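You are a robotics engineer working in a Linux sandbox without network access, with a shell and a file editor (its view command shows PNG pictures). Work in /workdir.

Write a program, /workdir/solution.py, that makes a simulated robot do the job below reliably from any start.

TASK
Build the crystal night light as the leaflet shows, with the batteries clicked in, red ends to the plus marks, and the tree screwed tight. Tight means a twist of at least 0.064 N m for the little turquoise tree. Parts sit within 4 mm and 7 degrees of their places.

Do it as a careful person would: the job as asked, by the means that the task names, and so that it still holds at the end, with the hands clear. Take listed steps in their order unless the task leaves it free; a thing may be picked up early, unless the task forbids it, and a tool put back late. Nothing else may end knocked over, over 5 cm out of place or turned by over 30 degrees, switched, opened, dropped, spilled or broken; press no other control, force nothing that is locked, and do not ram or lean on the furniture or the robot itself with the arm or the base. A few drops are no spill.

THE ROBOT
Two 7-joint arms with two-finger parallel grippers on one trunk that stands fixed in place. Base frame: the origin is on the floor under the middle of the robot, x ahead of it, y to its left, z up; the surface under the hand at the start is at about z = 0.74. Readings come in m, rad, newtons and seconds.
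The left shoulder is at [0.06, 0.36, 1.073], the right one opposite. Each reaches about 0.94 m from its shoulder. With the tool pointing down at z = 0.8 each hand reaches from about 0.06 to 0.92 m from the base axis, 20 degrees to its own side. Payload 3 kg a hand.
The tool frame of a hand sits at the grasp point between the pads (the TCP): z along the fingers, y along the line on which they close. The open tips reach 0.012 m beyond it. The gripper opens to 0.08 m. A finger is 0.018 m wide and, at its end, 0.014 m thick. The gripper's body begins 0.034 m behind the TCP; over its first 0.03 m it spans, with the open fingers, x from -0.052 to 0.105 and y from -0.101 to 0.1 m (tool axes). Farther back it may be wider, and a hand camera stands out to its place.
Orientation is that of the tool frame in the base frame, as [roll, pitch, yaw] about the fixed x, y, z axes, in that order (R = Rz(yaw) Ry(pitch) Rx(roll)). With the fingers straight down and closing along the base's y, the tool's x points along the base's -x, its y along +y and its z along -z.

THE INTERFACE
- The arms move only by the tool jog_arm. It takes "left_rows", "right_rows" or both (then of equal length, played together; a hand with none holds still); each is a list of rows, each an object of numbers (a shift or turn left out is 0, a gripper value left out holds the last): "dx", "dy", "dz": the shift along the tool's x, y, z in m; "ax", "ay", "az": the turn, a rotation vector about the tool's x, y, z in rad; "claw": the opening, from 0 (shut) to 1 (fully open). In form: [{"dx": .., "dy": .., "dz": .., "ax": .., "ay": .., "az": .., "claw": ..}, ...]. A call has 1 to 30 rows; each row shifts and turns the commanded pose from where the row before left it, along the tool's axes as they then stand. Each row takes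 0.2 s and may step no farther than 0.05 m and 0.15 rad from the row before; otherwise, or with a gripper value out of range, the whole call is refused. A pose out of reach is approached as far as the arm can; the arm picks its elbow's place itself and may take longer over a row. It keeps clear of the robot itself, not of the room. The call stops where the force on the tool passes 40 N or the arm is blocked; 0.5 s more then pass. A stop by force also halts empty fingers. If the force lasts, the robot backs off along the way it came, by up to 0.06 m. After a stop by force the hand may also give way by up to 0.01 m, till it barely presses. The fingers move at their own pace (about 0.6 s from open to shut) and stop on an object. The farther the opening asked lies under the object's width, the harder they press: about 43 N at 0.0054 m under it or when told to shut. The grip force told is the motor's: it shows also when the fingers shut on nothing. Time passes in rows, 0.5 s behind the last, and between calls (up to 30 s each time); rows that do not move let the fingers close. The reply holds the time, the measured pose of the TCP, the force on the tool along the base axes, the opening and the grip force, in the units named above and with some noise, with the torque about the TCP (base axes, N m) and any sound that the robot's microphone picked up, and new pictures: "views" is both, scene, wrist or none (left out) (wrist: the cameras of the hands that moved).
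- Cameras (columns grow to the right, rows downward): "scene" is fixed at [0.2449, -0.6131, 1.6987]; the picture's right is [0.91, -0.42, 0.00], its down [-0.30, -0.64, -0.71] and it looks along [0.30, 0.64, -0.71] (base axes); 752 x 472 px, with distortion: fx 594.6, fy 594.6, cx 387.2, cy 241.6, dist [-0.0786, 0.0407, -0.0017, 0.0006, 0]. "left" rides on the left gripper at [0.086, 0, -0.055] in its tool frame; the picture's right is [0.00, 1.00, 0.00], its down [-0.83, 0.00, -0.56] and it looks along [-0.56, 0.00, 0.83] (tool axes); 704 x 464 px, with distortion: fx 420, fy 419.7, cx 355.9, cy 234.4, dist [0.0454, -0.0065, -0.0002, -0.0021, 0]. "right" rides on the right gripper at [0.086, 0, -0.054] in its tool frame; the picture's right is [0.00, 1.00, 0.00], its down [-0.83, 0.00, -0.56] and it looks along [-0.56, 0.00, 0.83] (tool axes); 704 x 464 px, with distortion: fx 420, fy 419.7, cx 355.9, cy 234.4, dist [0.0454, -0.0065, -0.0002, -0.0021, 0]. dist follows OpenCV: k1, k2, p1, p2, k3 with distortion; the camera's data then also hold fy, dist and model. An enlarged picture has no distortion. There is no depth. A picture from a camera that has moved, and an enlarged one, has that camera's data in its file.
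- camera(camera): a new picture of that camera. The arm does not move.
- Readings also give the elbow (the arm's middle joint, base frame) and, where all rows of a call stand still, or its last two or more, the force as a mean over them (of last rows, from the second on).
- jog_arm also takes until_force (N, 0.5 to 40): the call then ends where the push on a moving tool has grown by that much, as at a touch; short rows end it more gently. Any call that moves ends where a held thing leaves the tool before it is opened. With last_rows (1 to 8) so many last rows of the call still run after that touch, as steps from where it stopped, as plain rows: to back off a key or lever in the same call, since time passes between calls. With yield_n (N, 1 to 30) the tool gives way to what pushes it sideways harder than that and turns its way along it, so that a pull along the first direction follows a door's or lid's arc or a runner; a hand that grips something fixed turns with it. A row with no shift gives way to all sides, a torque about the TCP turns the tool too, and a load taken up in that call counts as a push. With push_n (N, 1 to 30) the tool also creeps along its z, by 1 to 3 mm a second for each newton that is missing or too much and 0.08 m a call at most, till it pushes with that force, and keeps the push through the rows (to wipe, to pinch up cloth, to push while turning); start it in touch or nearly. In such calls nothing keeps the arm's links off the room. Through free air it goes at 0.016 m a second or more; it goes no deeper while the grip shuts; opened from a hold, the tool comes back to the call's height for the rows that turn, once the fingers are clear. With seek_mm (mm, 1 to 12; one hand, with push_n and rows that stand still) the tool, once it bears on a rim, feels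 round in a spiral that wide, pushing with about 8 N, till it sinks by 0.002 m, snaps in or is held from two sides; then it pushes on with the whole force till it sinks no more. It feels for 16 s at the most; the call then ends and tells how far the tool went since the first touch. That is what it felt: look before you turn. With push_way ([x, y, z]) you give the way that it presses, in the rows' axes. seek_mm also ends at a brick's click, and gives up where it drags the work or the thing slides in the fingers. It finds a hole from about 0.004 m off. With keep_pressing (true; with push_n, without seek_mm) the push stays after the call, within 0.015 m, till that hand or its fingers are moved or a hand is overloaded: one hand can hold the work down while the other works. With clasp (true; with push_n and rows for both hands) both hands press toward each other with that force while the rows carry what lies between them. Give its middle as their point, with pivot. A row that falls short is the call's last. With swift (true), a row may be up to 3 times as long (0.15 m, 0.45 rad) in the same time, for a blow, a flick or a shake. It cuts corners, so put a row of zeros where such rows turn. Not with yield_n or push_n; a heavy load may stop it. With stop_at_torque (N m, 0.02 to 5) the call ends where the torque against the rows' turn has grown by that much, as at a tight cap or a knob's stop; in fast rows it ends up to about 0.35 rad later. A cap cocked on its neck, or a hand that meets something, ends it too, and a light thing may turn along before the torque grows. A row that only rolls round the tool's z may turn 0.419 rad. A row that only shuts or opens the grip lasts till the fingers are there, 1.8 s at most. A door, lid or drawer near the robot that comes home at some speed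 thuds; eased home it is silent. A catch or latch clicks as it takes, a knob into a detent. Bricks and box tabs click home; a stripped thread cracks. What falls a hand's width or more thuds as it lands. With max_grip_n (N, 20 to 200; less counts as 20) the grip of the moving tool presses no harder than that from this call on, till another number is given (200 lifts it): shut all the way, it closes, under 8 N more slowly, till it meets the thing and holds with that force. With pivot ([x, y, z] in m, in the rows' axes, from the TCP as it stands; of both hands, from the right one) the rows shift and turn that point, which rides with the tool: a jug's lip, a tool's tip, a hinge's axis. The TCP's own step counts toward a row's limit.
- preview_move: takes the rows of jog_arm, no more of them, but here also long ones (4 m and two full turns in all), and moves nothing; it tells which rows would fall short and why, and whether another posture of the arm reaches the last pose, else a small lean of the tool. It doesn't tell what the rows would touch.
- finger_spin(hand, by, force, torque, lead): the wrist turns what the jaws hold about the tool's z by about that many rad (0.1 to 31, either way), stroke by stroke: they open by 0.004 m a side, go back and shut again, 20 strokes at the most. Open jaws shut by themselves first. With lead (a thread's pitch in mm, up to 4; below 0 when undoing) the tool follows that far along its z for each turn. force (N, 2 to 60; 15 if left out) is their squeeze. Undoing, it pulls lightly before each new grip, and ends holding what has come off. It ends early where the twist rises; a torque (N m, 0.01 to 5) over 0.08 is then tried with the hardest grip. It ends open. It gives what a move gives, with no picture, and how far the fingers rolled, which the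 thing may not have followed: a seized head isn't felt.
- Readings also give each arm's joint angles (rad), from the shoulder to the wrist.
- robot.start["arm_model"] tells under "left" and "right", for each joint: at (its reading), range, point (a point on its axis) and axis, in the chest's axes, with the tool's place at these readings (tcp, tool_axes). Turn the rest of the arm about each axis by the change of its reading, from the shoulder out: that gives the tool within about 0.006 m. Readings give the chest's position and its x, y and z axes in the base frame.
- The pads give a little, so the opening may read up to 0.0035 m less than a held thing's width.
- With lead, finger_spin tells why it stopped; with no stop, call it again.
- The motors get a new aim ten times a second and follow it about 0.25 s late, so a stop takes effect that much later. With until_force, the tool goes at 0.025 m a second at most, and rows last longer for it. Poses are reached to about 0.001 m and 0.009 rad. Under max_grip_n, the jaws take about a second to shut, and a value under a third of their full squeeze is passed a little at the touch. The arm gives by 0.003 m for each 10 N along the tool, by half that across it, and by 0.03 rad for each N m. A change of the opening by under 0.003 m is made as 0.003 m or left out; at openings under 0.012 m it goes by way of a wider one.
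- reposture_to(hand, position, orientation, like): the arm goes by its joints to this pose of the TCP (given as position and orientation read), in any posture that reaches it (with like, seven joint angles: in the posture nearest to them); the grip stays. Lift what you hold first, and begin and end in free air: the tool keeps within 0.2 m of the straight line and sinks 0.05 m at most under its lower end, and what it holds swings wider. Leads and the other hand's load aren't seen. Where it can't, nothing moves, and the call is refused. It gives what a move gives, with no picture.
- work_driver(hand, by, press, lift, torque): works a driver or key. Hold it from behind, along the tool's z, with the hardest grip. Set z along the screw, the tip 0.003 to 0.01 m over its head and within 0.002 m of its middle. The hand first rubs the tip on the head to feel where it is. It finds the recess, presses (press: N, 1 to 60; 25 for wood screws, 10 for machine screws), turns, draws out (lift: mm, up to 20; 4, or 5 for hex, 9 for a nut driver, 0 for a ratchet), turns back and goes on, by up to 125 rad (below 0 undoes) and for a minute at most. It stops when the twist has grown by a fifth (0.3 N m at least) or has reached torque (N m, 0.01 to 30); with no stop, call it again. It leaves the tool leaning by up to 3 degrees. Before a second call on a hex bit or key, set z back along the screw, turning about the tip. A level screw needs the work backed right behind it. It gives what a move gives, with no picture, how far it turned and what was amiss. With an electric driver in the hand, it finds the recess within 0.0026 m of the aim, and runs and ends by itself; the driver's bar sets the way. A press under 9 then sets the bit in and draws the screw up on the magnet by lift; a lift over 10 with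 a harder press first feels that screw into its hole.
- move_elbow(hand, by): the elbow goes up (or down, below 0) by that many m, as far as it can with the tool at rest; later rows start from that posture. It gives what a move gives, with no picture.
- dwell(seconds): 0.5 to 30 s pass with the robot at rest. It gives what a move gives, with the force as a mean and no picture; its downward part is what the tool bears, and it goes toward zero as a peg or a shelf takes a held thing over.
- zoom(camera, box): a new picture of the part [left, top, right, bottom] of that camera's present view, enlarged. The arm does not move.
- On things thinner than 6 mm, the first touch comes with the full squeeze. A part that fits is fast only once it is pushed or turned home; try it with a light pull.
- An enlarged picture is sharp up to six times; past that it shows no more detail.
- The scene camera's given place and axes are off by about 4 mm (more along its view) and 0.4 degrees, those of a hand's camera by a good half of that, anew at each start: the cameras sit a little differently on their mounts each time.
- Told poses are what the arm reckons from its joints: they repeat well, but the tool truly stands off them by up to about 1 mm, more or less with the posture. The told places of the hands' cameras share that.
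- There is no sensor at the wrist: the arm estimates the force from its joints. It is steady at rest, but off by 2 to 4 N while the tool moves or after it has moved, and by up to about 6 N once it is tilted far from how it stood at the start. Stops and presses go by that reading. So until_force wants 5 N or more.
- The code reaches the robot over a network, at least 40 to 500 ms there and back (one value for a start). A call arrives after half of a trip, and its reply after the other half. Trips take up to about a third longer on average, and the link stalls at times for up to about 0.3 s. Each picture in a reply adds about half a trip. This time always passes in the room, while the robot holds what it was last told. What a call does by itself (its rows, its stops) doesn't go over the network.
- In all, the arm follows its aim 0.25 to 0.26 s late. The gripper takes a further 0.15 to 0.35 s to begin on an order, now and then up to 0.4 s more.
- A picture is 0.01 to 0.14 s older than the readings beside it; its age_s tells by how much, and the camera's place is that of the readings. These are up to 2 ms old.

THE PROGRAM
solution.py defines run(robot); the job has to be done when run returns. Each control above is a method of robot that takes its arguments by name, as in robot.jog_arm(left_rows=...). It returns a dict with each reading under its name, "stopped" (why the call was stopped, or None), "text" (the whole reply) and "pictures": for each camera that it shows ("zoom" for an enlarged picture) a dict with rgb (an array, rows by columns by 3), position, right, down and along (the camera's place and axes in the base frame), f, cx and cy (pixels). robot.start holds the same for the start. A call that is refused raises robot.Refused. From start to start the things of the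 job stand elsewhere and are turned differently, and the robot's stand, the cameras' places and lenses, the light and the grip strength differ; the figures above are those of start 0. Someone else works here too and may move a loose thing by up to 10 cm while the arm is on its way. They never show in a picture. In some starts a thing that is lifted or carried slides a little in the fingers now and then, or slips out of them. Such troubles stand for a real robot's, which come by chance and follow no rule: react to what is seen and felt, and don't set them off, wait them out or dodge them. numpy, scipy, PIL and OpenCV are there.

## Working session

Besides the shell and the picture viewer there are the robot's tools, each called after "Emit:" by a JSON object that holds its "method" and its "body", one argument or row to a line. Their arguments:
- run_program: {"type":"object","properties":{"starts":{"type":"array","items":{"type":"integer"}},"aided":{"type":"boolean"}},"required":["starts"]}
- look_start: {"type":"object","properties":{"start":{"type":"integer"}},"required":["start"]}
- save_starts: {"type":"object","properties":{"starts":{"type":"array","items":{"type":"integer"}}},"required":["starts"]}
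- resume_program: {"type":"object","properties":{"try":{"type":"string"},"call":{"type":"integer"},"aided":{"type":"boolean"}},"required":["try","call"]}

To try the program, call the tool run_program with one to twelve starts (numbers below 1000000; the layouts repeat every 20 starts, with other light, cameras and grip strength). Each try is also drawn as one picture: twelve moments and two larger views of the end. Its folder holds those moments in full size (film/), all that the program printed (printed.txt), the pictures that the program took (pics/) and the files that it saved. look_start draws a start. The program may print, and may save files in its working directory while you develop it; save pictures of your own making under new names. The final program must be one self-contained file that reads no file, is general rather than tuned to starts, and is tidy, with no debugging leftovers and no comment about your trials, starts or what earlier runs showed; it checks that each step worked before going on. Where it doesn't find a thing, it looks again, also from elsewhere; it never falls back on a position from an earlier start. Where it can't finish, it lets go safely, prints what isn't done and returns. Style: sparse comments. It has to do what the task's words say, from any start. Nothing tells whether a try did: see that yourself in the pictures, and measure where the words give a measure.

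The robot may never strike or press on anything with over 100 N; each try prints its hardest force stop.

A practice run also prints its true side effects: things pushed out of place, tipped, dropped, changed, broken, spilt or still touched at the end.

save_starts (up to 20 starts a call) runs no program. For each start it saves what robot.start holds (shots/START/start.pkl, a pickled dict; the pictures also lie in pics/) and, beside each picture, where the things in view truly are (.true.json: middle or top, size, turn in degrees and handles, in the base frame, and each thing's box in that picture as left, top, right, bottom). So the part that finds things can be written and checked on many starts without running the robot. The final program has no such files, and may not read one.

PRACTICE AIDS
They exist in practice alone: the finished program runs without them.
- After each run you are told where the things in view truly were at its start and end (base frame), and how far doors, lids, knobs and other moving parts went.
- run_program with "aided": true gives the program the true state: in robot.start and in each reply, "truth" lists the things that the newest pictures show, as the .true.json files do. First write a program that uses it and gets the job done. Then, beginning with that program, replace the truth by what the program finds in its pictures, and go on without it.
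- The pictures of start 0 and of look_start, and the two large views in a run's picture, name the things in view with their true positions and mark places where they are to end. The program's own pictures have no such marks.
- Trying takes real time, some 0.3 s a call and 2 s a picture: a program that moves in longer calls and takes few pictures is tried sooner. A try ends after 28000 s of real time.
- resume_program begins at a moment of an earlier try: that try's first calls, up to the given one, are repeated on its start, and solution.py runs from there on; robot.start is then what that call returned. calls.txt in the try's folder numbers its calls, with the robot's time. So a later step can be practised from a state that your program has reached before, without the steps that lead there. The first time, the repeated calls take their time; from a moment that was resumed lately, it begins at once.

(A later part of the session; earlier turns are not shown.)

```bash
cd /workdir && cat src/a_geom.py src/b_vision.py
```

```text
"""Builds the crystal night light. The left arm does the work; the right one steps in where the left is cramped."""
from collections import namedtuple
from dataclasses import dataclass, replace
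from itertools import product

import cv2
import numpy as np
from scipy.ndimage import gaussian_filter1d
from scipy.optimize import least_squares
from scipy.spatial.transform import Rotation

MM = 0.001
DEG = np.pi / 180
X, Y, Z = np.eye(3)


class Trouble(Exception):
    """A step did not work."""


class Misfit(Trouble):
    """The part in the fingers has to be set down and taken anew."""


class Stuck(Trouble):
    """The arm did not get where it was sent; another posture may do better."""


# ---------------------------------------------------------------- geometry

def pose(position=(0, 0, 0), axes=None):
    T = np.eye(4)
    T[:3, 3] = position
    if axes is not None:
        T[:3, :3] = axes
    return T


def pinned(point, places, axes):
    """Poses with these axes that put the point on each of the places."""
    poses = np.tile(np.eye(4), (len(places), 1, 1))
    poses[:, :3, :3], poses[:, :3, 3] = axes, places - axes @ point
    return poses


def shift(x=0.0, y=0.0, z=0.0):
    return pose((x, y, z))


def turn(axis, angle):
    return pose(axes=Rotation.from_rotvec(np.asarray(axis) * angle).as_matrix())


def nudge(step):
    return pose(step[:3], Rotation.from_rotvec(step[3:]).as_matrix())


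def rigid(T):
    return nudge(step_of(T))


def step_of(T):
    return np.r_[T[:3, 3], Rotation.from_matrix(T[:3, :3]).as_rotvec()]


def inv(T):
    return pose(-T[:3, :3].T @ T[:3, 3], T[:3, :3].T)


def carry(T, points):
    return np.asarray(points) @ T[:3, :3].T + T[:3, 3]


def unit(v):
    return v / np.linalg.norm(v, axis=-1, keepdims=True)


def flat(position, yaw=0.0):
    return pose(position) @ turn(Z, yaw)


def spun(T, order):
    return [T @ turn(Z, 2 * np.pi * k / order) for k in range(order)]


def yaw_of(T):
    return np.arctan2(T[1, 0] - T[0, 1], T[0, 0] + T[1, 1])


def lean_of(T):
    return np.arccos(np.clip(T[2, 2], -1, 1))


def along(position, axis):
    """A pose whose z is the axis and whose y is level."""
    z = unit(np.asarray(axis, float))
    y = unit(np.cross(Z, z)) if abs(z[2]) < 0.9999 else Y
    return pose(position, np.column_stack([np.cross(y, z), y, z]))


def apart(A, B):
    return np.linalg.norm(A[:3, 3] - B[:3, 3])


def angle_between(A, B):
    return np.linalg.norm(step_of(inv(A) @ B)[3:])


def ring(radius, z, x=0.0, y=0.0, n=32):
    a = np.arange(n) * 2 * np.pi / n
    return np.column_stack([x + radius * np.cos(a), y + radius * np.sin(a), np.full(n, z)]) * MM


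def rod(radius, z0, z1, x=0.0, y=0.0, n=32):
    return np.vstack([ring(radius, z0, x, y, n), ring(radius, z1, x, y, n)])


def grid(xs, ys, zs):
    return np.stack(np.meshgrid(xs, ys, zs, indexing='ij'), -1).reshape(-1, 3) * MM


def slab(half_x, half_y, z0, z1, x=0.0, y=0.0):
    return grid((x - half_x, x + half_x), (y - half_y, y + half_y), (z0, z1))


def skin(solid, spacing):
    """Points on the faces of a cuboid."""
    low, high = solid.min(0), solid.max(0)
    points = grid(*[np.linspace(a, b, int(np.ceil((b - a) / spacing)) + 1) / MM for a, b in zip(low, high)])
    return points[(np.isclose(points, low) | np.isclose(points, high)).any(1)]


class Box:
    def __init__(self, solid, T, grow=0.0):
        self.corners = carry(T, solid)
        self.centre, self.axes = self.corners.mean(0), T[:3, :3]
        self.half = np.ptp(solid, axis=0) / 2 + grow

    def gap(self, points):
        d = np.array([np.abs(points @ axis - self.centre @ axis) - half for axis, half in zip(self.axes.T, self.half)])
        return np.sqrt((np.maximum(d, 0) ** 2).sum(0)) + np.minimum(d.max(0), 0)

    def hides(self, points, eye):
        start, way = (eye - self.centre) @ self.axes, (points - eye) @ self.axes + 1e-12
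        a, b = (-self.half - start) / way, (self.half - start) / way
        enter, leave = np.minimum(a, b).max(-1), np.maximum(a, b).min(-1)
        return (enter < leave) & (leave > 0) & (enter < 1)


# ---------------------------------------------------------------- pictures

# Colour mixes that rise where a picture passes into a shape of that colour.
TONES = {
    'light': (0.33, 0.34, 0.33), 'dark': (-0.33, -0.34, -0.33), 'white': (0, 0, 1),
    'blue': (-1, 0, 1), 'red': (1, -0.7, -0.3), 'green': (-0.8, 1, -0.2),
    'pink': (0.8, -1.6, 0.8), 'brass': (0.4, 0.6, -1), 'wood': (1, 0, -1),
    'copper': (1, -0.8, -0.2), 'gold': (1, 0, 0),
}

# Colours by each channel's share of the mean, and that mean against the table's.
COLOURS = {
    'blue': lambda r, g, b, v: (b > 1.3) & (r < 0.85) & (b > g + 0.35) & (v > 0.25),
    'red': lambda r, g, b, v: (r > 1.45) & (g < 0.8) & (v > 0.25),
    'green': lambda r, g, b, v: (g > 1.3) & (b < g - 0.45),
    'teal': lambda r, g, b, v: (r < 0.8) & (g > 1.08) & (np.abs(b - g) < 0.33),
    'pink': lambda r, g, b, v: (r > 1.08) & (g < 0.93) & (b > g + 0.02) & (v > 0.5),
    'brass': lambda r, g, b, v: (b < 0.58) & (g > 1.02) & (r > 1.25),
    'copper': lambda r, g, b, v: (r > 1.14) & (g < 0.99) & (b < g - 0.04) & (v > 0.5),
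    'walnut': lambda r, g, b, v: (r > 1.13) & (g < 1) & (b < g) & (v < 0.7),
    'wood': lambda r, g, b, v: (r > 1.2) & (g > 0.96) & (g < 1.04) & (b < 0.8) & (v > 0.6),
    'pale': lambda r, g, b, v: (r > 1.1) & (g > 1.03) & (b > 0.6) & (b < 0.85) & (v > 0.95),
    'white': lambda r, g, b, v: (np.abs(r - b) < 0.2) & (v > 1.25),
    'grey': lambda r, g, b, v: (np.abs(r - b) < 0.16) & (np.abs(g - 1) < 0.05) & (v > 0.5) & (v < 1.4),
    'black': lambda r, g, b, v: (np.abs(r - b) < 0.3) & (v < 0.55),
}

# A convex shape (or, with loop, an outline in order). Solid ones hide what lies behind them.
Shape = namedtuple('Shape', 'points tone solid loop', defaults=(False, False))
Edges = namedtuple('Edges', 'points normals targets found roughness')


def pick_pixels(image, pixels):
    h, w = image.shape[:2]
    return image[np.int32(np.clip(pixels[..., 1] + 0.5, 0, h - 1)), np.int32(np.clip(pixels[..., 0] + 0.5, 0, w - 1))]


class View:
    """A picture, free of distortion, with its camera's place and the boxes that ride in front of it."""

    def __init__(self, picture, tool, mount, blockers):
        self.tool = tool
        self.T = tool @ mount
        self.f = picture['f']
        self.centre = np.array([picture['cx'], picture['cy']]) - 0.5
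        rgb = np.asarray(picture['rgb'], np.float32)
        if picture.get('dist') is not None:
            K = np.array([[self.f, 0, self.centre[0]], [0, self.f, self.centre[1]], [0, 0, 1]])
            lens = K.copy()
            lens[1, 1] = picture.get('fy', self.f)
            maps = cv2.initUndistortRectifyMap(lens, np.asarray(picture['dist'], float), None, K,
                                               rgb.shape[1::-1], cv2.CV_32FC1)
            rgb = cv2.remap(rgb, *maps, cv2.INTER_CUBIC, borderMode=cv2.BORDER_REPLICATE)
        self.rgb = cv2.GaussianBlur(rgb, (0, 0), 0.8)
        self.blockers = blockers
        self.layers = {}
        covered = np.zeros(rgb.shape[:2], np.uint8)
        for box in blockers:
            self.paint(covered, box.corners)
        self.clear = covered == 0

    def balance(self, grey):
        """Scales the channels so that this colour becomes an even 115."""
        self.rgb *= np.float32(115 / grey)
        self.layers.clear()

    def colour(self, name, blur=0):
        """Where the picture has this colour; with blur, fading out over so many pixels around."""
        if blur:
            return np.exp(-cv2.distanceTransform(np.uint8(~self.colour(name)), cv2.DIST_L2, 3) / blur)
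        if 'shares' not in self.layers:
            mean = self.rgb.mean(2) + 1
            self.layers['shares'] = [*np.moveaxis((self.rgb + 1) / mean[..., None], 2, 0), mean / 115]
        if ('colour', name) not in self.layers:
            self.layers['colour', name] = COLOURS[name](*self.layers['shares'])
        return self.layers['colour', name]

    def tone(self, name, distance):
        if name == 'teal':
            size = 2 * int(4 * MM * self.f / distance) + 1
            round_brush = cv2.getStructuringElement(cv2.MORPH_ELLIPSE, (size, size))
            crown = cv2.morphologyEx(np.uint8(self.colour(name)), cv2.MORPH_CLOSE, round_brush)
            return cv2.blur(np.float32(crown) * 15 * size, (size // 2 | 1,) * 2)
        if name not in self.layers:
            self.layers[name] = self.rgb @ np.float32(TONES[name])
        return self.layers[name]

    def depth(self, points):
        return (points - self.T[:3, 3]) @ self.T[:3, 2]

    def project(self, points):
        c = (points - self.T[:3, 3]) @ self.T[:3, :3]
        return self.f * c[..., :2] / np.maximum(c[..., 2:], 0.01) + self.centre

    def on_plane(self, pixels, z):
        d = (pixels - self.centre) / self.f
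        rays = np.column_stack([d, np.ones(len(d))]) @ self.T[:3, :3].T
        return self.T[:3, 3] + rays * (z - self.T[2, 3]) / np.minimum(rays[:, 2:], -0.02)

    def paint(self, mask, points):
        hull = cv2.convexHull(np.int32(self.project(points) + 0.5))
        cv2.fillConvexPoly(mask, hull, 1)
        cv2.polylines(mask, [hull], True, 1, 4)

    def frames(self, pixels):
        return ((pixels > 4) & (pixels < np.array(self.rgb.shape[1::-1]) - 5)).all(-1)

    def sees(self, points, others=()):
        seen = self.frames(self.project(points))
        for box in (*self.blockers, *others):
            seen[seen] = ~box.hides(points[seen], self.T[:3, 3])
        return seen


def outline(view, shape, T):
    """Points along a shape's outline in a view, in the part's frame, and their normals in the picture."""
    pixels = view.project(carry(T, shape.points))
    a = np.arange(len(pixels)) if shape.loop else cv2.convexHull(np.float32(pixels), returnPoints=False).ravel()
    b = np.roll(a, -1)
    sides = pixels[b] - pixels[a]
    lengths = np.linalg.norm(sides, axis=1) + 1e-9
    ends = np.cumsum(lengths)
    n = int(np.clip(ends[-1] / 4, 12, 240))
    s = (np.arange(n) + 0.5) * ends[-1] / n
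    k = np.searchsorted(ends, s)
    t = (1 - (ends[k] - s) / lengths[k])[:, None]
    sense = np.sign(np.sum(pixels[a, 0] * sides[:, 1] - pixels[a, 1] * sides[:, 0])) or 1
    return shape.points[a[k]] * (1 - t) + shape.points[b[k]] * t, sense * sides[k, ::-1] * (1, -1) / lengths[k, None]


def visible_outline(view, model, T, others):
    """The model's outline where nothing hides it: points, normals and tones."""
    ranks = [(not s.solid, np.linalg.norm(carry(T, s.points.mean(0)) - view.T[:3, 3])) for s in model]
    covered = np.zeros(view.rgb.shape[:2], np.uint8)
    pieces = [(np.zeros((0, 3)), np.zeros((0, 2)), np.zeros(0, str))]
    for i in sorted(range(len(model)), key=ranks.__getitem__):
        shape = model[i]
        corners = carry(T, shape.points)
        if view.depth(corners).min() < 0.02:
            continue
        if shape.tone:
            points, normals = outline(view, shape, T)
            free = pick_pixels(covered, view.project(carry(T, points))) == 0
            pieces.append((points[free], normals[free], np.full(free.sum(), shape.tone)))
        if shape.solid:
            view.paint(covered, corners)
    points, normals, tones = map(np.concatenate, zip(*pieces))
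    seen = view.sees(carry(T, points), others)
    return points[seen], normals[seen], tones[seen]


def find_edges(view, model, T, reach, others):
    """Looks, across the model's visible outline, for the colour steps that belong there."""
    points, normals, tones = visible_outline(view, model, T, others)
    pixels = view.project(carry(T, points))
    targets, found = np.sum(pixels * normals, 1), np.zeros(len(points), bool)
    roughness = np.where(tones == 'teal', 3, 1)
    for tone in set(tones):
        own = tones == tone
        distance = np.median(view.depth(carry(T, points[own])))
        span = int(np.clip((reach + (roughness[own][0] - 1) * MM) * view.f / distance, 2, 60))
        offsets = np.arange(-span - 4, span + 5, dtype=np.float32)
        lines = np.float32(pixels[own, None] + offsets[:, None] * normals[own, None])
        profile = cv2.remap(view.tone(tone, distance), lines[..., 0], lines[..., 1], cv2.INTER_LINEAR,
                            borderMode=cv2.BORDER_REPLICATE)
        fall = -gaussian_filter1d(profile, 1.0, order=1)
        k = np.argmax(fall[:, 4:-4] * (1 - 0.5 * (offsets[4:-4] / span) ** 2), 1) + 4
        before, peak, after = (fall[np.arange(len(k)), k + d] for d in (-1, 0, 1))
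        fine = np.clip(0.5 * (after - before) / np.maximum(2 * peak - before - after, 1e-6), -1, 1)
        found[own] = (peak > max(2.0, 0.2 * np.percentile(peak, 75))) & (np.abs(fine) < 1)
        targets[own] += offsets[k] + fine
    return Edges(points, normals, targets, found, roughness)


def misfit(view, edges, T):
    """How far each found edge lies from the model's, in m across the view."""
    world = carry(T, edges.points)
    pixels = np.sum(view.project(world) * edges.normals, 1) - edges.targets
    return pixels * view.depth(world) / view.f / edges.roughness


def agreement(views, model, T, tolerance, others=(), trust=0, wanted=0):
    """The share of the visible outline, or of so many wanted points, that is found; trust, if none is visible."""
    good = []
    for view in views:
        edges = find_edges(view, model, T, 2 * tolerance, others)
        good.append(edges.found & (np.abs(misfit(view, edges, T)) < tolerance))
    good = np.concatenate(good)
    return (good.sum() + 5 * trust) / (max(len(good), wanted) + 5)


def settle(errors, amount, reach):
    """A robust step toward small errors. The amounts are in units of how far each is likely to be off."""
    e = errors(amount)
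    if len(e) < 6:
        return amount
    unity = np.eye(len(amount))
    J = np.column_stack([(errors(amount + d) - e) / 1e-3 for d in unity * 1e-3])
    change = np.zeros(len(amount))
    for scale in reach * np.array([1, 0.6, 0.4, 0.3, 0.25, 0.25, 0.25]):
        weights = (1 + ((e + J @ change) / scale) ** 2) ** -2 / scale ** 2 * min(25 / len(e), 1)
        change = -np.linalg.solve((J.T * weights) @ J + unity, (J.T * weights) @ e + amount)
    return amount + change


def fit(views, model, T, frame, play, reaches, others=()):
    """Moves the model onto its edges. play: how far it is likely off, along and about the frame's axes."""
    def placed(a):
        return frame @ nudge(a * play) @ inv(frame) @ T

    def errors(a):
        return np.concatenate([misfit(view, edges, placed(a))[edges.found] for view, edges in sets])

    amount = np.zeros(6)
    for reach in reaches:
        sets = [(view, find_edges(view, model, placed(amount), reach * MM, others)) for view in views]
        amount = settle(errors, amount, reach * MM)
    return rigid(placed(amount))


def leeway(level, height, tilt, yaw):
    return np.array([level * MM, level * MM, height * MM, tilt * DEG, tilt * DEG, yaw * DEG])
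```

```bash
cd /workdir && cat src/c_parts.py src/d_arm.py
```

```text
# ---------------------------------------------------------------- the kit (sizes in mm)

# A place for the fingers: the middle, the lines they may close on, the width there, how far below
# the middle the tips reach, and the cost of choosing it.
Hold = namedtuple('Hold', 'middle lines width reach cost')


@dataclass(eq=False)
class Kind:
    name: str
    shapes: list                    # its outlines in pictures
    solids: list                    # cuboids to keep clear of
    spots: list                     # (colour, points) that tell it apart; the search starts from the first
    pitch: float                    # spacing of that search
    count: int = 1
    rests: tuple = (np.eye(4),)     # how it can lie on a level top
    heights: tuple = (0,)           # how high over the table that top can be
    yaws: tuple = (0, 90)           # the turns that look different
    steepest: float = 50            # how far it may lean after a fall
    twins: tuple = (0,)             # turns about its own z that look nearly alike
    marks: tuple = ()               # spots that tell those turns apart
    flips: tuple = ()               # end-for-end turns that look nearly alike when it lies
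    holds: tuple = ()
    squeeze: float = 40
    is_round: bool = False

    def __post_init__(self):
        corners = np.vstack(self.solids)
        self.middle = (corners.min(0) + corners.max(0)) / 2
        self.skin = np.vstack([skin(solid, 10 * MM) for solid in self.solids])

    def lookalikes(self, T):
        turns = [turn(Z, twin * DEG) for twin in self.twins] if lean_of(T) < 0.9 else [pose(), *self.flips]
        return [T @ turned for turned in turns]


BAYS = (0, -30, 30)
PINS = ((39, 18), (39, -18), (-39, -18))
SOCKETS = tuple(product((-33, 33), repeat=2))
PLINTH, BOARD_SEAT, BATTERY_SEAT, COVER_TOP, BOSS_TOP, SOCKET_DEPTH = 18, 41.6, 30.9, 49, 61.4, 8
ALL_ROUND = unit(ring(1, 0, n=24)[:12])


def rim(half_x, half_y, z, n=4):
    """Points round a rectangle, beginning at a corner."""
    t = np.linspace(-1, 1, n + 1)
    points = grid(t * half_x, t * half_y, [z])
    return points[(np.abs(grid(t, t, [0])) > 0.99 * MM).any(1)]


def plus_mark(x, y, z):
    arm = np.array([(5.5, 1.25), (1.25, 1.25), (1.25, 5.5)])
    xy = np.vstack([arm @ np.linalg.matrix_power([[0, 1], [-1, 0]], k) for k in range(4)])
    return np.column_stack([xy + (x, y), np.full(12, z)]) * MM


def make_base():
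    shapes = [Shape(slab(65.3, 65.3, 0.7, 16.7), 'wood'),
              Shape(np.vstack([slab(48.2, 48.2, 16.7, 19.5), slab(45.5, 45.5, 19.5, 21.7)]), 'blue')]
    solids = [slab(66, 66, 0, PLINTH), slab(48.5, 48.5, 0, 21.6), slab(4, 4, 0, BOARD_SEAT, -39, 18)]
    for y in BAYS:
        shapes += [Shape(plus_mark(37.4, y + 0.9, 21.7), 'red', loop=True),
                   Shape(slab(4.25, 1, 21.7, 21.7, -37.2, y), 'light')]
        for side in (-1, 1):
            shapes += [Shape(slab(1.45, 5.9, 21.7, 34.7, side * 27.6, y), None, True),
                       Shape(slab(1.45, 5.9, 34.7, 34.8, side * 27.6, y), 'light', True)]
            solids += [slab(3, 10.5, 0, 31, side * 17, y), slab(1.5, 6, 0, 34.7, side * 27.6, y)]
    for x, y in PINS:
        shapes += [Shape(rod(3.95, 21.7, BOARD_SEAT, x, y, 16), 'brass', True),
                   Shape(rod(2, BOARD_SEAT, 48, x, y, 8), None, True)]
        solids += [slab(4, 4, 0, BOARD_SEAT, x, y), slab(2, 2, 0, 48, x, y)]
    shapes.append(Shape(rod(4, 21.7, BOARD_SEAT, -39, 18, 12), None, True))
    spots = [('walnut', rim(59, 59, PLINTH)), ('black', rim(44, 44, 21.7, 2)), ('red', grid([37.4], BAYS, [21.7]))]
    marks = [('red', np.vstack([ring(1.5, 21.7, 37.4, y + 0.9, 4) for y in BAYS]))]
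    return Kind('base', shapes, solids, spots, 6, twins=(0, 90, 180, 270), marks=marks)


def make_battery():
    shapes = [Shape(rod(7.16, -25.2, 12.5), 'blue', True), Shape(rod(7.16, 12.5, 23.5), 'red', True),
              Shape(rod(2.7, 23.5, 25.2, n=8), None, True)]
    spots = [('blue', grid([0], [0, -4, 4], (-6, -22, -14, 6))), ('red', grid([0], [0, -4, 4], (17, 21)))]
    holds = [Hold((0, 0, z), [Y], 14.3, reach, abs(z) / 8 + (6 - reach) / 2)
             for z in (0, -3, 3, -12, 12, -19, 19) for reach in (6, 4, 1.8)]
    holds += [Hold((0, 0, z), [carry(turn(Z, roll * DEG), Y) for roll in (-10, 10)], 14.3, reach, 4 + abs(z) / 8 - reach / 2)
              for z in (0, -3, 3) for reach in (3, 1.8)]
    holds += [Hold((0, y, 0), [Z], 50.4, reach, 1.5 + abs(y) / 5 + (6 - reach) / 3) for y in (0, -5, 5) for reach in (6, 3)]
    return Kind('battery', shapes, [slab(7, 7, -25.2, 25.2)], spots, 3.5, 3, (along((0, 0, 7.16 * MM), X),),
                (0, 6, 12, 18, 24, 30), (0, 360), 180, holds=holds, squeeze=60, is_round=True)


def make_board():
    shapes = [Shape(slab(44.8, 39.7, 0, 1.9), 'green'), Shape(slab(12.7, 8.5, 1.9, 11.8), 'dark', True)]
    shapes += [Shape(ring(5.2, 1.9, x, y), 'gold') for x, y in PINS]
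    shapes += [Shape(slab(3.45, 3.45, 1.9, 3.2, x, y), 'gold', True) for x, y in SOCKETS]
    spots = [('green', np.vstack([rim(41.5, 36.5, 2, 2), grid((-20, 20), (-36, 36), [2]), grid([-39], [18], [2])])),
             ('black', slab(7, 4, 12, 12)), ('brass', np.vstack([ring(3.8, 2, x, y, 2) for x, y in PINS]))]
    holds = [Hold((0, 0, 7), [Y], 17, 3.8, 0), Hold((0, 0, 7), [X], 25.4, 3.8, 0.2)]
    marks = [('brass', ring(4.1, 1.9, 39, -18, 10)), ('green', ring(3.5, 1.9, -39, 18, 10))]
    return Kind('board', shapes, [slab(45, 40, 0, 1.8), slab(12.7, 8.5, 0, 11.8)], spots, 5,
                heights=(0, 16, 35), yaws=(0, 180), twins=(0, 180), marks=marks, holds=holds)


def make_cover():
    shapes = [Shape(slab(53.9, 53.9, 37.1, COVER_TOP), 'white'), Shape(rod(11.9, COVER_TOP, BOSS_TOP), 'brass', True),
              Shape(rod(3, BOSS_TOP, 70.5, n=8), None, True)]
    shapes += [Shape(ring(8.5, COVER_TOP, x, y), 'dark') for x, y in SOCKETS]
    spots = [('brass', ring(7.5, BOSS_TOP, n=6)), ('white', rim(49, 49, COVER_TOP))]
    solids = [slab(54, 54, 0, COVER_TOP - 0.2), slab(10, 10, 0, BOSS_TOP - 0.2), slab(2.5, 2.5, 0, 70.5)]
    return Kind('cover', shapes, solids, spots, 4, heights=(0, PLINTH),
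                holds=[Hold((0, 0, 55.5), ALL_ROUND, 23.8, 5.3, 0)], squeeze=70)


def make_crystal():
    shapes = [Shape(np.vstack([rod(8, 0.3, 27, n=6), ring(0.5, 37.2, n=6)]), 'pink', True)]
    spots = [('pink', np.vstack([grid([0], [0], (17, 33)), rod(5, 3, 25, n=4)]))]
    lines = unit(ring(1, 0, n=12)[:6])
    holds = [Hold((0, 0, 19.5), lines[1::2], 13.9, 7, 0), Hold((0, 0, 19.5), lines[::2], 16, 6, 1.5),
             Hold((0, 0, 23), lines[1::2], 13.9, 4, 3), Hold((0, 0, 5), [X], 16, 6, 4), Hold((0, 0, 27), [X], 16, 6, 5)]
    holds += [Hold((x, 0, 18.7), [Z], 37.4, 6, 4 + abs(x) / 4) for x in (0, -4, 4)]
    lying = shift(z=6.93 * MM) @ turn(X, np.pi / 2)
    return Kind('crystal', shapes, [slab(7.5, 7, 0, 37.5)], spots, 3, 4, (np.eye(4), lying), (0, 17, 63), (0, 360),
                130, (0, 20, 40), flips=(shift(z=31 * MM) @ turn(Y, np.pi),), holds=holds)


def make_tree():
    crown = np.vstack([ring(24.5 * np.cos(a), 56.3 + 12 * np.sin(a), n=20) for a in np.linspace(-1.4, 1.4, 7)])
    shapes = [Shape(rod(12.7, 0.4, 11.6), 'brass', True), Shape(crown, 'teal', True),
              Shape(rod(3.5, 12, 46, n=8), None, True)]
    spots = [('teal', np.vstack([ring(0, 56, n=1), ring(17, 56, n=8)])), ('brass', ring(9, 6, n=8))]
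    solids = [slab(11.5, 11.5, 0, 12), slab(4, 4, 0, 50), slab(22, 22, 45, 68)]
    lying = shift(z=12.3 * MM) @ turn(Y, 75.3 * DEG)
    upended = shift(z=68.3 * MM) @ turn(Y, np.pi)
    holds = [Hold((0, 0, 56.3), ALL_ROUND, 50, 14, 0), Hold((0, 0, 6), ALL_ROUND, 25.4, 12, 0),
             Hold((-8, 0, 56.3), [Z], 25, 3, 6)]
    return Kind('tree', shapes, solids, spots, 4, 1, (np.eye(4), lying, upended), (0, 17, 67, 82), (0, 360),
                180, holds=holds, squeeze=28, is_round=True)


def make_case():
    shapes = [Shape(rod(11.6, 150.5, 163.5), 'brass', True)]
    for a in (-56.6, 56.6):
        for z in (0, 141.2):
            shapes += [Shape(slab(55, 1.6, z, z + 3.3, 0, a), 'copper', True),
                       Shape(slab(1.6, 55, z, z + 3.3, a, 0), 'copper', True)]
        shapes += [Shape(slab(1.65, 1.65, 0, 144.5, a, b), 'copper', True) for b in (-56.7, 56.7)]
    spots = [('brass', ring(6, 163.5, n=6)), ('copper', np.vstack([rim(56.6, 56.6, 143), rim(56.6, 56.6, 72, 1)]))]
    return Kind('case', shapes, [slab(58.3, 58.3, 0, 144.5), slab(11, 11, 0, 164)], spots, 2.5, heights=(0, PLINTH),
                steepest=100, holds=[Hold((0, 0, 157), ALL_ROUND, 23.2, 10, 0)], squeeze=70)


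def make_wood(name, half_x, half_y, height, ribs, yaws):
    spots = [('wood', rim(half_x - 4, half_y - 4, height)), ('grey', rim(half_x + 13, half_y + 13, 0, 2))]
    return Kind(name, [Shape(slab(half_x, half_y, 0, height), 'wood')], [slab(half_x, half_y, 0, height + ribs)],
                spots, 6, yaws=yaws)


def make_stand():
    shelves = [slab(26, 97, 14, 23, x) for x in (-78, 0, 78)]
    spots = [('pale', np.vstack([rim(21, 92, 23, 2) + (x * MM, 0, 0) for x in (-78, 0, 78)]))]
    return Kind('stand', [Shape(s, 'brass') for s in shelves], [slab(105, 97, 0, 23), slab(4, 97, 0, 64, 147)],
                spots, 7, yaws=(0, 1))


def make_leaflet():
    """A folded card. Its frame leans back with the front, from the middle of the lower edge."""
    leaning = turn(Y, 20 * DEG)
    margin = np.vstack([grid([0], (200, 130, 60, -60, -130, -200), [9]), grid([0], (-202, 202), (50, 100))])
    beside = np.vstack([grid([-10], np.linspace(-200, 200, 6), [0]), grid([-3], (-222, 222), [0])])
    return Kind('leaflet', [Shape(grid([0], (-210, 210), (2, 282)), 'light')], [grid((0, 100), (-211, 211), (-5, 284))],
                [('white', margin), ('grey', carry(inv(leaning), beside))], 12, 2, (leaning,), yaws=(-24, 25))


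BASE, BATTERY, BOARD, COVER = make_base(), make_battery(), make_board(), make_cover()
CRYSTAL, TREE, CASE = make_crystal(), make_tree(), make_case()
LEAFLET, STAND = make_leaflet(), make_stand()
BLOCK, REST = make_wood('block', 42, 42, 17, 0, (0, 90)), make_wood('rest', 55, 20, 12, 4, (0, 180))
SET_COVER = replace(COVER, heights=(PLINTH,))
LAMP = Kind('lamp', [], [slab(54, 54, 0, PLINTH + COVER_TOP), slab(41, 41, 0, 97)], [], 0)

# ---------------------------------------------------------------- the arms

DOWN = turn(Y, np.pi)
CAMERA = pose((0.086, 0, -0.055)) @ turn(Y, -34.2 * DEG) @ turn(Z, np.pi / 2)
TIP = 12.3 * MM
TWIST = 0.09
PARKED = {'left': (0, -0.45, 0, 1.7, 0, 1.3, 0), 'right': (-0.36, -0.45, 0, 2.4, 0, 1.19, -0.36)}


def finger_solids(width):
    inner = width / 2 / MM
    return [grid(xs, (side * (inner + a), side * (inner + b)), zs) for side in (-1, 1)
            for xs, a, b, zs in (((-9, 9), 0, 14, (-8, TIP / MM)), ((-10, 10), 9, 21, (-17, -8)),
                                 ((-11, 11), 11, 27, (-36, -17)))]


def make_hand():
    """The shut hand as points, the room that each wants, and the side to which each moves on opening."""
    pieces = [(skin(solid, 6 * MM), 0.3, np.sign(solid[0, 1] + solid[-1, 1])) for solid in finger_solids(0)]
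    pieces += [(grid(range(-9, 10, 3), side * np.linspace(0, 14, 7), [TIP / MM]), 0.3, side) for side in (-1, 1)]
    pieces += [(skin(grid((-21, 21), (-99, 99), (-37, -37)), 9 * MM), 3.5, 0),
               (skin(grid((-23, 23), (-102, 102), (-150, -50)), 25 * MM), 4, 0),
               (skin(grid((-52, -30), (-17, 17), (-83, -46)), 12 * MM), 3, 0),
               (carry(CAMERA, skin(grid((-17, 17), (-12, 12), (-25, 1)), 12 * MM)), 4, 0),
               (grid([0], [0], range(-245, -130, 27)), 56, 0)]
    table = np.vstack([np.column_stack([p, np.full(len(p), room * MM), np.full(len(p), side)]) for p, room, side in pieces])
    return table[:, :3], table[:, 3], table[:, 4]


HAND, HAND_ROOM, HAND_SIDE = make_hand()


def hand_points(tools, widths):
    local = HAND + np.reshape(widths, (-1, 1, 1)) / 2 * HAND_SIDE[:, None] * Y
    return local @ tools[:, :3, :3].swapaxes(1, 2) + tools[:, None, :3, 3]


def backed(tools, distance):
    """Tool poses drawn back, half way between straight up and along the fingers."""
    tools = np.array(tools)
    tools[..., :3, 3] += distance * unit(Z - tools[..., :3, 2])
    return tools


class Chain:
    """Kinematics of one arm, for many postures at once."""

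    def __init__(self, start, hand):
        model = start['arm_model'][hand]
        chest = pose(start['chest position'], np.transpose(start['chest axes']))
        self.rest = np.array(model['at'])
        self.low, self.high = np.transpose(model['range'])
        self.points = carry(chest, model['point'])
        self.axes = unit(np.array(model['axis']) @ chest[:3, :3].T)
        self.tool = chest @ pose(model['tcp'], Rotation.from_matrix(np.transpose(model['tool_axes'])).as_matrix())
        shoulder, upper, elbow, wrist = self.points[[0, 2, 3, 4]]
        self.sense = -np.sign(self.axes[0, 2])
        hinge, back, side = self.axes[3:6] * [[1], [self.sense], [1]]
        balls = [(3, (shoulder + upper) / 2, 75), (3, upper, 70), (3, elbow + 0.055 * hinge, 75),
                 (3, elbow - 0.055 * hinge, 75), (4, wrist + 0.37 * back, 75), (4, wrist + 0.3 * back, 72),
                 (5, wrist + 0.22 * back, 68), (5, wrist + 0.15 * back - 0.065 * side, 55),
                 (5, wrist + 0.07 * back - 0.085 * side, 52), (5, wrist - 0.075 * side, 66), (5, wrist, 66),
                 (7, carry(self.tool, -0.235 * Z), 56), (7, carry(self.tool, -0.15 * Z), 56)]
        self.ball_links, self.ball_points, radii = map(np.array, zip(*balls))
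        self.ball_radii = radii * MM
        self.column = Box(grid((-98, 98), (-85, 85), (-400, 90)), pose(shoulder))

    def links(self, q):
        frames = [np.tile(np.eye(4), (len(q), 1, 1))]
        for point, axis, angle in zip(self.points, self.axes, (q - self.rest).T):
            joint = frames[0].copy()
            joint[:, :3, :3] = Rotation.from_rotvec(angle[:, None] * axis).as_matrix()
            joint[:, :3, 3] = point - joint[:, :3, :3] @ point
            frames.append(frames[-1] @ joint)
        return np.stack(frames, 1)

    def tools(self, q):
        return self.links(q)[:, 7] @ self.tool

    def balls(self, q):
        links = self.links(q)[:, self.ball_links]
        return np.einsum('nkij,kj->nki', links[..., :3, :3], self.ball_points) + links[..., :3, 3]

    def own_room(self, q):
        """The spare room between forearm and wrist and the arm's own shoulder."""
        balls = self.balls(q)[:, 6:] - self.points[0]
        axis = self.links(q)[:, 1, None, :3, :3] @ self.axes[1]
        cheek = axis * np.clip((balls * axis).sum(-1, keepdims=True), -0.075, 0.075)
        gaps = np.minimum(np.linalg.norm(balls - cheek, axis=-1), np.linalg.norm(balls[..., :2], axis=-1) - 0.04
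                          + np.maximum(balls[..., 2], 0))
        return (gaps - self.ball_radii[6:]).min(1) - 0.068

    def solve(self, targets, q, as_jogged=False):
        """Postures near q that reach the targets, and which of them do. A jog does not shun the joints' ends."""
        for _ in range(25):
            links = self.links(q)
            tools = links[:, 7] @ self.tool
            twist = Rotation.from_matrix(targets[:, :3, :3] @ tools[:, :3, :3].swapaxes(1, 2)).as_rotvec()
            error = np.hstack([targets[:, :3, 3] - tools[:, :3, 3], 0.25 * twist])
            axes = np.einsum('nkij,kj->nki', links[:, :7, :3, :3], self.axes)
            points = np.einsum('nkij,kj->nki', links[:, :7, :3, :3], self.points) + links[:, :7, :3, 3]
            J = np.concatenate([np.cross(axes, tools[:, None, :3, 3] - points), 0.25 * axes], 2)
            ease = 1 if as_jogged else np.clip(np.minimum(q - self.low, self.high - q) / 0.5, 0.15, 1)[..., None] ** 2
            step = (ease * J @ np.linalg.solve(J.swapaxes(1, 2) @ (ease * J) + 1e-4 * np.eye(6), error[..., None]))[..., 0]
            step /= np.maximum(np.abs(step).max(1, keepdims=True) / (0.12 if as_jogged else 0.4), 1)
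            q = np.clip(q + step, self.low + 0.06, self.high - 0.06)
        return q, np.linalg.norm(error, axis=1) < 0.5 * MM

    def seeds(self, targets):
        """For each target, postures to start from: the elbow up or swung aside, the wrist either way round."""
        offset = targets[:, :3, 3] - self.points[0]
        bearing = self.sense * np.arctan2(offset[:, 1], offset[:, 0])
        yaw = self.sense * np.arctan2(-targets[:, 0, 1], targets[:, 1, 1])
        q = np.tile([(0, 0.3, 0, 2.0, 0, 1.0, 0), (0.9, 0.5, -0.7, 2.2, 0.4, 1.0, 0), (-0.7, 0.4, 0.6, 2.2, -0.3, 1.0, 0),
                     (1.4, 0.8, -1.3, 2.2, 0.9, 1.0, -0.4), (0.6, 0.3, -0.4, 2.8, 1.3, 0.2, -1.2),
                     (0.6, 0.3, -0.4, 2.8, 2.3, 0.2, -2.1), (-0.6, 0.3, 0.4, 2.8, -1.3, 0.2, 1.2),
                     (-0.6, 0.3, 0.4, 2.8, -2.3, 0.2, 2.1)], (len(targets), 1, 1))
        q[..., 0] -= bearing[:, None]
        q[..., 6] = (q[..., 6] + (yaw - bearing)[:, None] + 0.8 + np.pi) % (2 * np.pi) - np.pi - 0.8
        return np.clip(q, self.low + 0.1, self.high - 0.1)

    def strain(self, q):
        room = np.minimum(q - self.low, self.high - q) - (0, 0, 0, 0, 0, 0.25, 0)
        lift = self.balls(q)[:, 2:4, 2].mean(1) - self.points[0, 2]
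        return 2 * np.exp(-room / 0.15).sum(1) + 2 * np.exp(-(q[:, 3] - 0.45) / 0.2) + 3 * (0.33 - lift)


class Arm:
    """One arm, its gripper and its camera."""

    def __init__(self, robot, hand):
        self.robot, self.hand = robot, hand
        self.chain = Chain(robot.start, hand)
        self.parked = np.array(PARKED[hand], float)
        self.mount, self.calibrated = CAMERA, False
        self.grey = np.full(3, 115.0)
        self.snapped = False
        self.note(robot.start)

    def note(self, reply):
        hand = self.hand
        self.T = pose(reply[f'{hand}_position'], Rotation.from_euler('xyz', reply[f'{hand}_orientation']).as_matrix())
        self.q = np.array(reply[f'{hand}_joint angles'])
        self.width = reply[f'{hand}_width']
        self.pressing = reply[f'{hand}_ft_force'][2] > 12
        self.stopped = reply.get('stopped')
        self.snapped |= 'snap' in str(reply.get('heard'))
        return reply

    def parked_boxes(self):
        chain, q = self.chain, self.parked[None]
        balls = [Box(slab(r, r, -r, r), pose(ball)) for ball, r in zip(chain.balls(q)[0], chain.ball_radii / MM)]
        return [chain.column, Box(grid((-55, 105), (-105, 105), (-150, 15)), chain.tools(q)[0]), *balls]

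    def jog(self, rows, **options):
        return self.note(self.robot.jog_arm(**{f'{self.hand}_rows': rows}, **options))

    def glide(self, goal, stride=15 * MM, **options):
        """A straight move in rows of about this stride. Tells whether it went all the way."""
        if self.pressing:
            self.push(5)  # A move that starts under load would jolt.
        step = step_of(inv(self.T) @ goal)
        n = int(np.clip(np.ceil(max(np.linalg.norm(step[:3]) / stride, np.linalg.norm(step[3:]) / 0.1)), 1, 30))
        stations = [nudge(step * k / n) for k in range(n + 1)]
        self.jog([dict(zip(('dx', 'dy', 'dz', 'ax', 'ay', 'az'), step_of(inv(a) @ b).tolist()))
                  for a, b in zip(stations, stations[1:])], **options)
        return not self.stopped

    def reach(self, goal, tolerance=1.2 * MM, **options):
        for _ in range(3):
            if apart(self.T, goal) < tolerance and angle_between(self.T, goal) < 7 * tolerance:
                return
            if not self.glide(goal, **options):
                raise Stuck(f'the hand was stopped: {self.stopped}')
        if apart(self.T, goal) > 2 * MM + tolerance:
            raise Stuck('the arm fell short')

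    def push(self, force, **options):
        """Presses straight down."""
        self.jog([{}] * 12, push_n=force, push_way=(-self.T[2, :3]).tolist(), **options)

    def spin(self, angle):
        """Screws what the fingers hold in or out. Tells how far they rolled."""
        reply = self.robot.finger_spin(hand=self.hand, by=float(angle), force=20.0, torque=TWIST, lead=float(np.sign(angle)))
        return self.note(reply)['fingers rolled']

    def swing(self, q):
        """Goes to a posture by the joints, in legs that are shortened where the arm refuses them."""
        start, done, leg = self.q, 0, 1 / np.ceil(np.abs(q - self.q).max() + 0.01)
        while done < 0.999:
            stop = start + min(done + leg, 1) * (q - start)
            T = self.chain.tools(stop[None])[0]
            try:
                self.note(self.robot.reposture_to(hand=self.hand, position=T[:3, 3].tolist(), like=stop.tolist(),
                                                  orientation=Rotation.from_matrix(T[:3, :3]).as_euler('xyz').tolist()))
            except self.robot.Refused as refusal:
                if leg * np.abs(q - start).max() < 0.2:
                    raise Stuck(f'the arm refused a move: {refusal}') from refusal
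                leg /= 2
                continue
            if self.stopped:
                raise Stuck(f'the arm was stopped: {self.stopped}')
            done += leg

    def open(self, width):
        self.jog([{'claw': float(np.clip(width / 0.08, 0, 1))}, {}])

    def shut(self, squeeze):
        self.jog([{'claw': 0.0}, {}, {}], max_grip_n=squeeze)

    def look(self, blockers=()):
        picture = self.jog([{}], views='wrist')['pictures'][self.hand]
        fingers = [Box(solid, self.T, 2 * MM) for solid in finger_solids(self.width)]
        view = View(picture, self.T, self.mount, [*fingers, *blockers])
        view.balance(self.grey)
        return view
```

```bash
cd /workdir && cat lg.sh; python sm.py 037_start3 | tail -25; echo; W=170 ./lg.sh 037_start3 405 440
```

```text
#!/bin/bash
# lg.sh run [from to]: log without call lines unless range given
for x in $(ls -d /workdir/runs/$1*/log.txt); do echo "## $x"
if [ -z "$2" ]; then grep -v '^\.\.\.' $x | grep -v '^$' | grep -vE '^  [0-9]+ t=' | cut -c1-200
else awk -v a=$2 -v b=$3 '/^  [0-9]+ t=/{n=$1} n>=a&&n<=b' $x | grep -v '^\.\.\.' | grep -v '^$' | grep -vE 'jog 1 views|^     ' | sed 's/(the readings.*measured one//; s/stops so far.*//; s/the force on the tool passed its limit at/LIMIT/' | cut -c1-${W:-240}; fi; done
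177 board c2.5 l3 w25 h-0.5 h-0.8 S0.93/0.5
206 cover c1.2 l0 w24 h-0.3 h-0.5 S0.99/0.1
234 crystal c1.1 l0 w14
Setback: dropped the crystal
260 crystal c0.9 l1 w14
264 crystal c0.8 l0 w14 load0.86/3.2/8 h0.5 h0.4 S0.87/0.4
292 crystal c1.3 l0 w14
296 crystal c1.3 l0 w14 h0.2 h-0.2 S0.88/0.7
322 crystal c1.8 l0 w14
326 crystal c1.8 l0 w14 h-0.3 h-0.3 S0.88/0.9
353 crystal c6.3 l32 w16
378 crystal c10.9 l24 w16 load0.86/1.6/11 load0.86/2.5/1 h7.3 seek h-1.6 S0.78/1.4
412 tree c4.1 l32 w50 <thud, thud, thud> insp0.0
Setback: the tree is not where it was
Setback: the hands cannot get at the tree
Setback: no tree is seen
Setback: no tree is seen
Setback: the hands cannot get at the tree
Setback: no tree is seen
Setback: no tree is seen
Setback: no tree is seen
Setback: no tree is seen
Setback: no tree is seen
Setback: the hands cannot get at the tree
[558] END due tree

## /workdir/runs/037_start3/log.txt
  405 t=743.8 jog L2  p=[358.4 211.7 824.2] F=[ 0.1 -0.1  1.7] w=24.5 g=0    
  406 t=745.6 jog L6  p=[364.8 219.6 838.5] F=[-0.6 -0.7  0.6] w=24.5 g=0    
  407 t=746.9 jog L3  p=[377.  233.7 877. ] F=[-1.7 -0.2  0.1] w=24.5 g=0    
  408 t=747.8 jog L1 views=wrist p=[377.  233.4 876.8] F=[-1.7 -0.1  0.3] w=24.5 g=0    
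[408] seated crystal 0.78 [ 0.58 -1.29  0.    0.    0.    1.66]
  409 t=750.0 rep L0  p=[ 510.6  194.9 1151.1] F=[-1.3 -1.3 -0.4] w=24.5 g=0  q=0.17,0.06,0.12,1.75,0.13,1.80,0.29 way=0.75  
  410 t=750.9 jog L1 views=wrist p=[ 510.5  194.8 1151. ] F=[-1.3 -1.1  0.9] w=24.5 g=0    
[410] glance False
  411 t=753.2 rep L0  p=[405.9 167.3 961.9] F=[-0.5  0.5  0.4] w=24.5 g=0  q=0.24,-0.02,0.18,2.35,0.22,1.29,0.30 way=0.61  
  412 t=754.1 jog L1 views=wrist p=[406.2 167.4 962. ] F=[-0.3  0.8  0.5] w=24.5 g=0    
[412] carrier 0.94 [ 0.07 -0.05  0.    0.    0.    0.19]
[412] upright [0.78 0.26 0.3  0.   0.43 0.37 0.  ] [-0.18  0.03  0.06 -0.81  0.12  1.03]
[412] upright [0.79 0.46 0.3  0.05 0.41 0.55 0.  ] [-0.03  0.06  0.05  0.71 -0.06  0.81]
[412] upright [0.72 0.09 0.35 0.15 0.11 0.1  0.1 ] [ 0.23  0.1  -0.   -1.11  0.5   0.  ]
[412] upright [0.78 0.05 0.76 0.78 0.28 0.09 0.05] [ 0.04  0.1   0.05 -0.68  2.39  2.42]
[412] == take tree 4.1 [312.69 -67.75 760.93] lean 32 0.05 0.066
  413 t=758.5 rep L0  p=[339.7 -96.6 825.3] F=[-2.7  0.5  0. ] w=24.5 g=0  q=0.96,0.63,0.03,1.79,0.07,1.28,0.13 way=0.72  
  414 t=760.0 jog L2  p=[339.6 -96.5 825.7] F=[-3.1  0.4 -0.3] w=65.5 g=0    
  415 t=760.8 jog L1 views=wrist p=[339.6 -96.5 825.6] F=[-3.1  0.4 -0.1] w=65.5 g=0    
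[415] inspect tree False [0.67] [ 0.24  0.2  -0.    0.    0.   -0.21]
  416 t=762.9 jog L6  p=[332.9 -90.  794.2] F=[-1.4  0.   1.2] w=65.5 g=0    
  417 t=763.7 jog L1 views=wrist p=[332.9 -90.  794.4] F=[-1.  -0.2  1.3] w=65.5 g=0    
[417] inspect tree False [0.68] [ 0.1  0.1  0.  -0.  -0.   0.1]
  418 t=765.4 jog L4 until=9 p=[331.4 -87.1 783.5] F=[-0.9 -0.4  2.3] w=65.5 g=0    
  419 t=767.5 jog L7 until=9 p=[328.5 -83.9 768.5] F=[-0.5  3.4  1.7] w=65.5 g=0    
  420 t=769.2 jog L3 max_g=28 p=[328.5 -83.4 768.7] F=[-0.8  1.9  0.8] w=51.0 g=27    
  421 t=770.7 jog L4  p=[328.6 -83.2 783.2] F=[-1.4 -1.2 -1. ] w=51.0 g=27    
  422 t=771.7 jog L2  p=[328.6 -83.7 808.3] F=[-0.5  0.5  0. ] w=51.0 g=28    
  423 t=772.6 jog L1 views=wrist p=[328.6 -83.7 808. ] F=[-0.7  0.8  0.2] w=51.0 g=27    
[423] load tree 0.81 [ 0.95 -0.16  0.07  0.05 -1.86 -0.29] 
  424 t=775.5 rep L0  p=[330.2 -79.3 816.8] F=[-1.1  1.1 -0.4] w=51.0 g=27  q=0.85,0.60,0.09,1.88,0.19,1.22,-0.77 way=0.90  
  425 t=777.6 rep L0  p=[334.5 -78.2 829.1] F=[-1.2 -0.4 -1.3] w=51.0 g=27  q=0.79,0.58,0.11,1.91,0.34,1.23,-1.68 way=0.92  
  426 t=779.7 rep L0  p=[342.1 -79.3 842.9] F=[-2.6 -1.7 -2.7] w=51.0 g=26  q=0.69,0.55,0.15,1.94,0.47,1.22,-2.60 way=0.91  
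  427 t=780.6 jog L1 views=wrist p=[342.  -79.3 842.9] F=[-2.5 -1.7 -2.5] w=51.0 g=27    
[427] load tree 0.83 [ 0.84 -0.08  0.54  0.07 -1.62 -0.53] 
  428 t=782.0 jog L3 until=12 p=[342.8 -78.5 828.8] F=[ 0.5 -2.6 -1.7] w=51.0 g=27    
  429 t=783.9 jog L28 until=6 p=[342.8 -78.5 824. ] F=[-1.6  1.  -0.4] w=51.0 g=27   row 6: touch 
  430 t=785.4 jog L2  p=[342.9 -78.6 823.9] F=[0.7 0.6 0.5] w=63.0 g=0    
  431 t=787.3 jog L6  p=[350.3 -79.1 842.4] F=[-0.3 -0.7  1.2] w=63.0 g=0    heard: thud, thud, thud
  432 t=788.5 jog L3  p=[363.3 -78.6 880.2] F=[ 1.1 -0.5 -0.1] w=63.0 g=0    
  433 t=789.4 jog L1 views=wrist p=[363.2 -78.6 880.2] F=[ 1.5 -0.5 -0.3] w=63.0 g=0    
[433] inspect tree False [0.] [   0.    0.    0.   -0.   -0. -180.]
Setback: the tree is not where it was
  434 t=791.6 rep L0  p=[408.1 -98.3 923.3] F=[0.1 0.1 0.2] w=63.0 g=0  q=0.69,0.55,0.09,1.69,0.42,1.44,-1.76 way=0.81  
  435 t=793.6 rep L0  p=[ 447.7 -111.7  969.9] F=[-1.4 -1.7  1. ] w=63.0 g=0  q=0.65,0.58,0.11,1.50,0.37,1.54,-0.92 way=0.84  
  436 t=795.5 rep L0  p=[ 481.  -116.3 1018.5] F=[-1.5 -0.1  0.4] w=63.0 g=0  q=0.68,0.61,0.05,1.32,0.35,1.66,-0.11 way=0.81  
  437 t=797.5 rep L0  p=[ 507.6 -115.2 1068.7] F=[-1.3  1.  -0.6] w=63.0 g=0  q=0.68,0.63,0.04,1.14,0.32,1.76,0.71 way=0.82  
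  438 t=798.4 jog L1 views=wrist p=[ 507.7 -115.1 1068.8] F=[-1.2  1.2 -0.8] w=63.0 g=0    
  439 t=800.1 rep L0  p=[ 616.5  -54.5 1074.9] F=[-2.  -0.7  1. ] w=63.0 g=0  q=0.56,0.90,0.00,0.66,0.24,1.94,0.61 way=0.48  
  440 t=801.0 jog L1 views=wrist p=[ 616.4  -54.9 1074.5] F=[-1.6  0.2  0.4] w=63.0 g=0    
```

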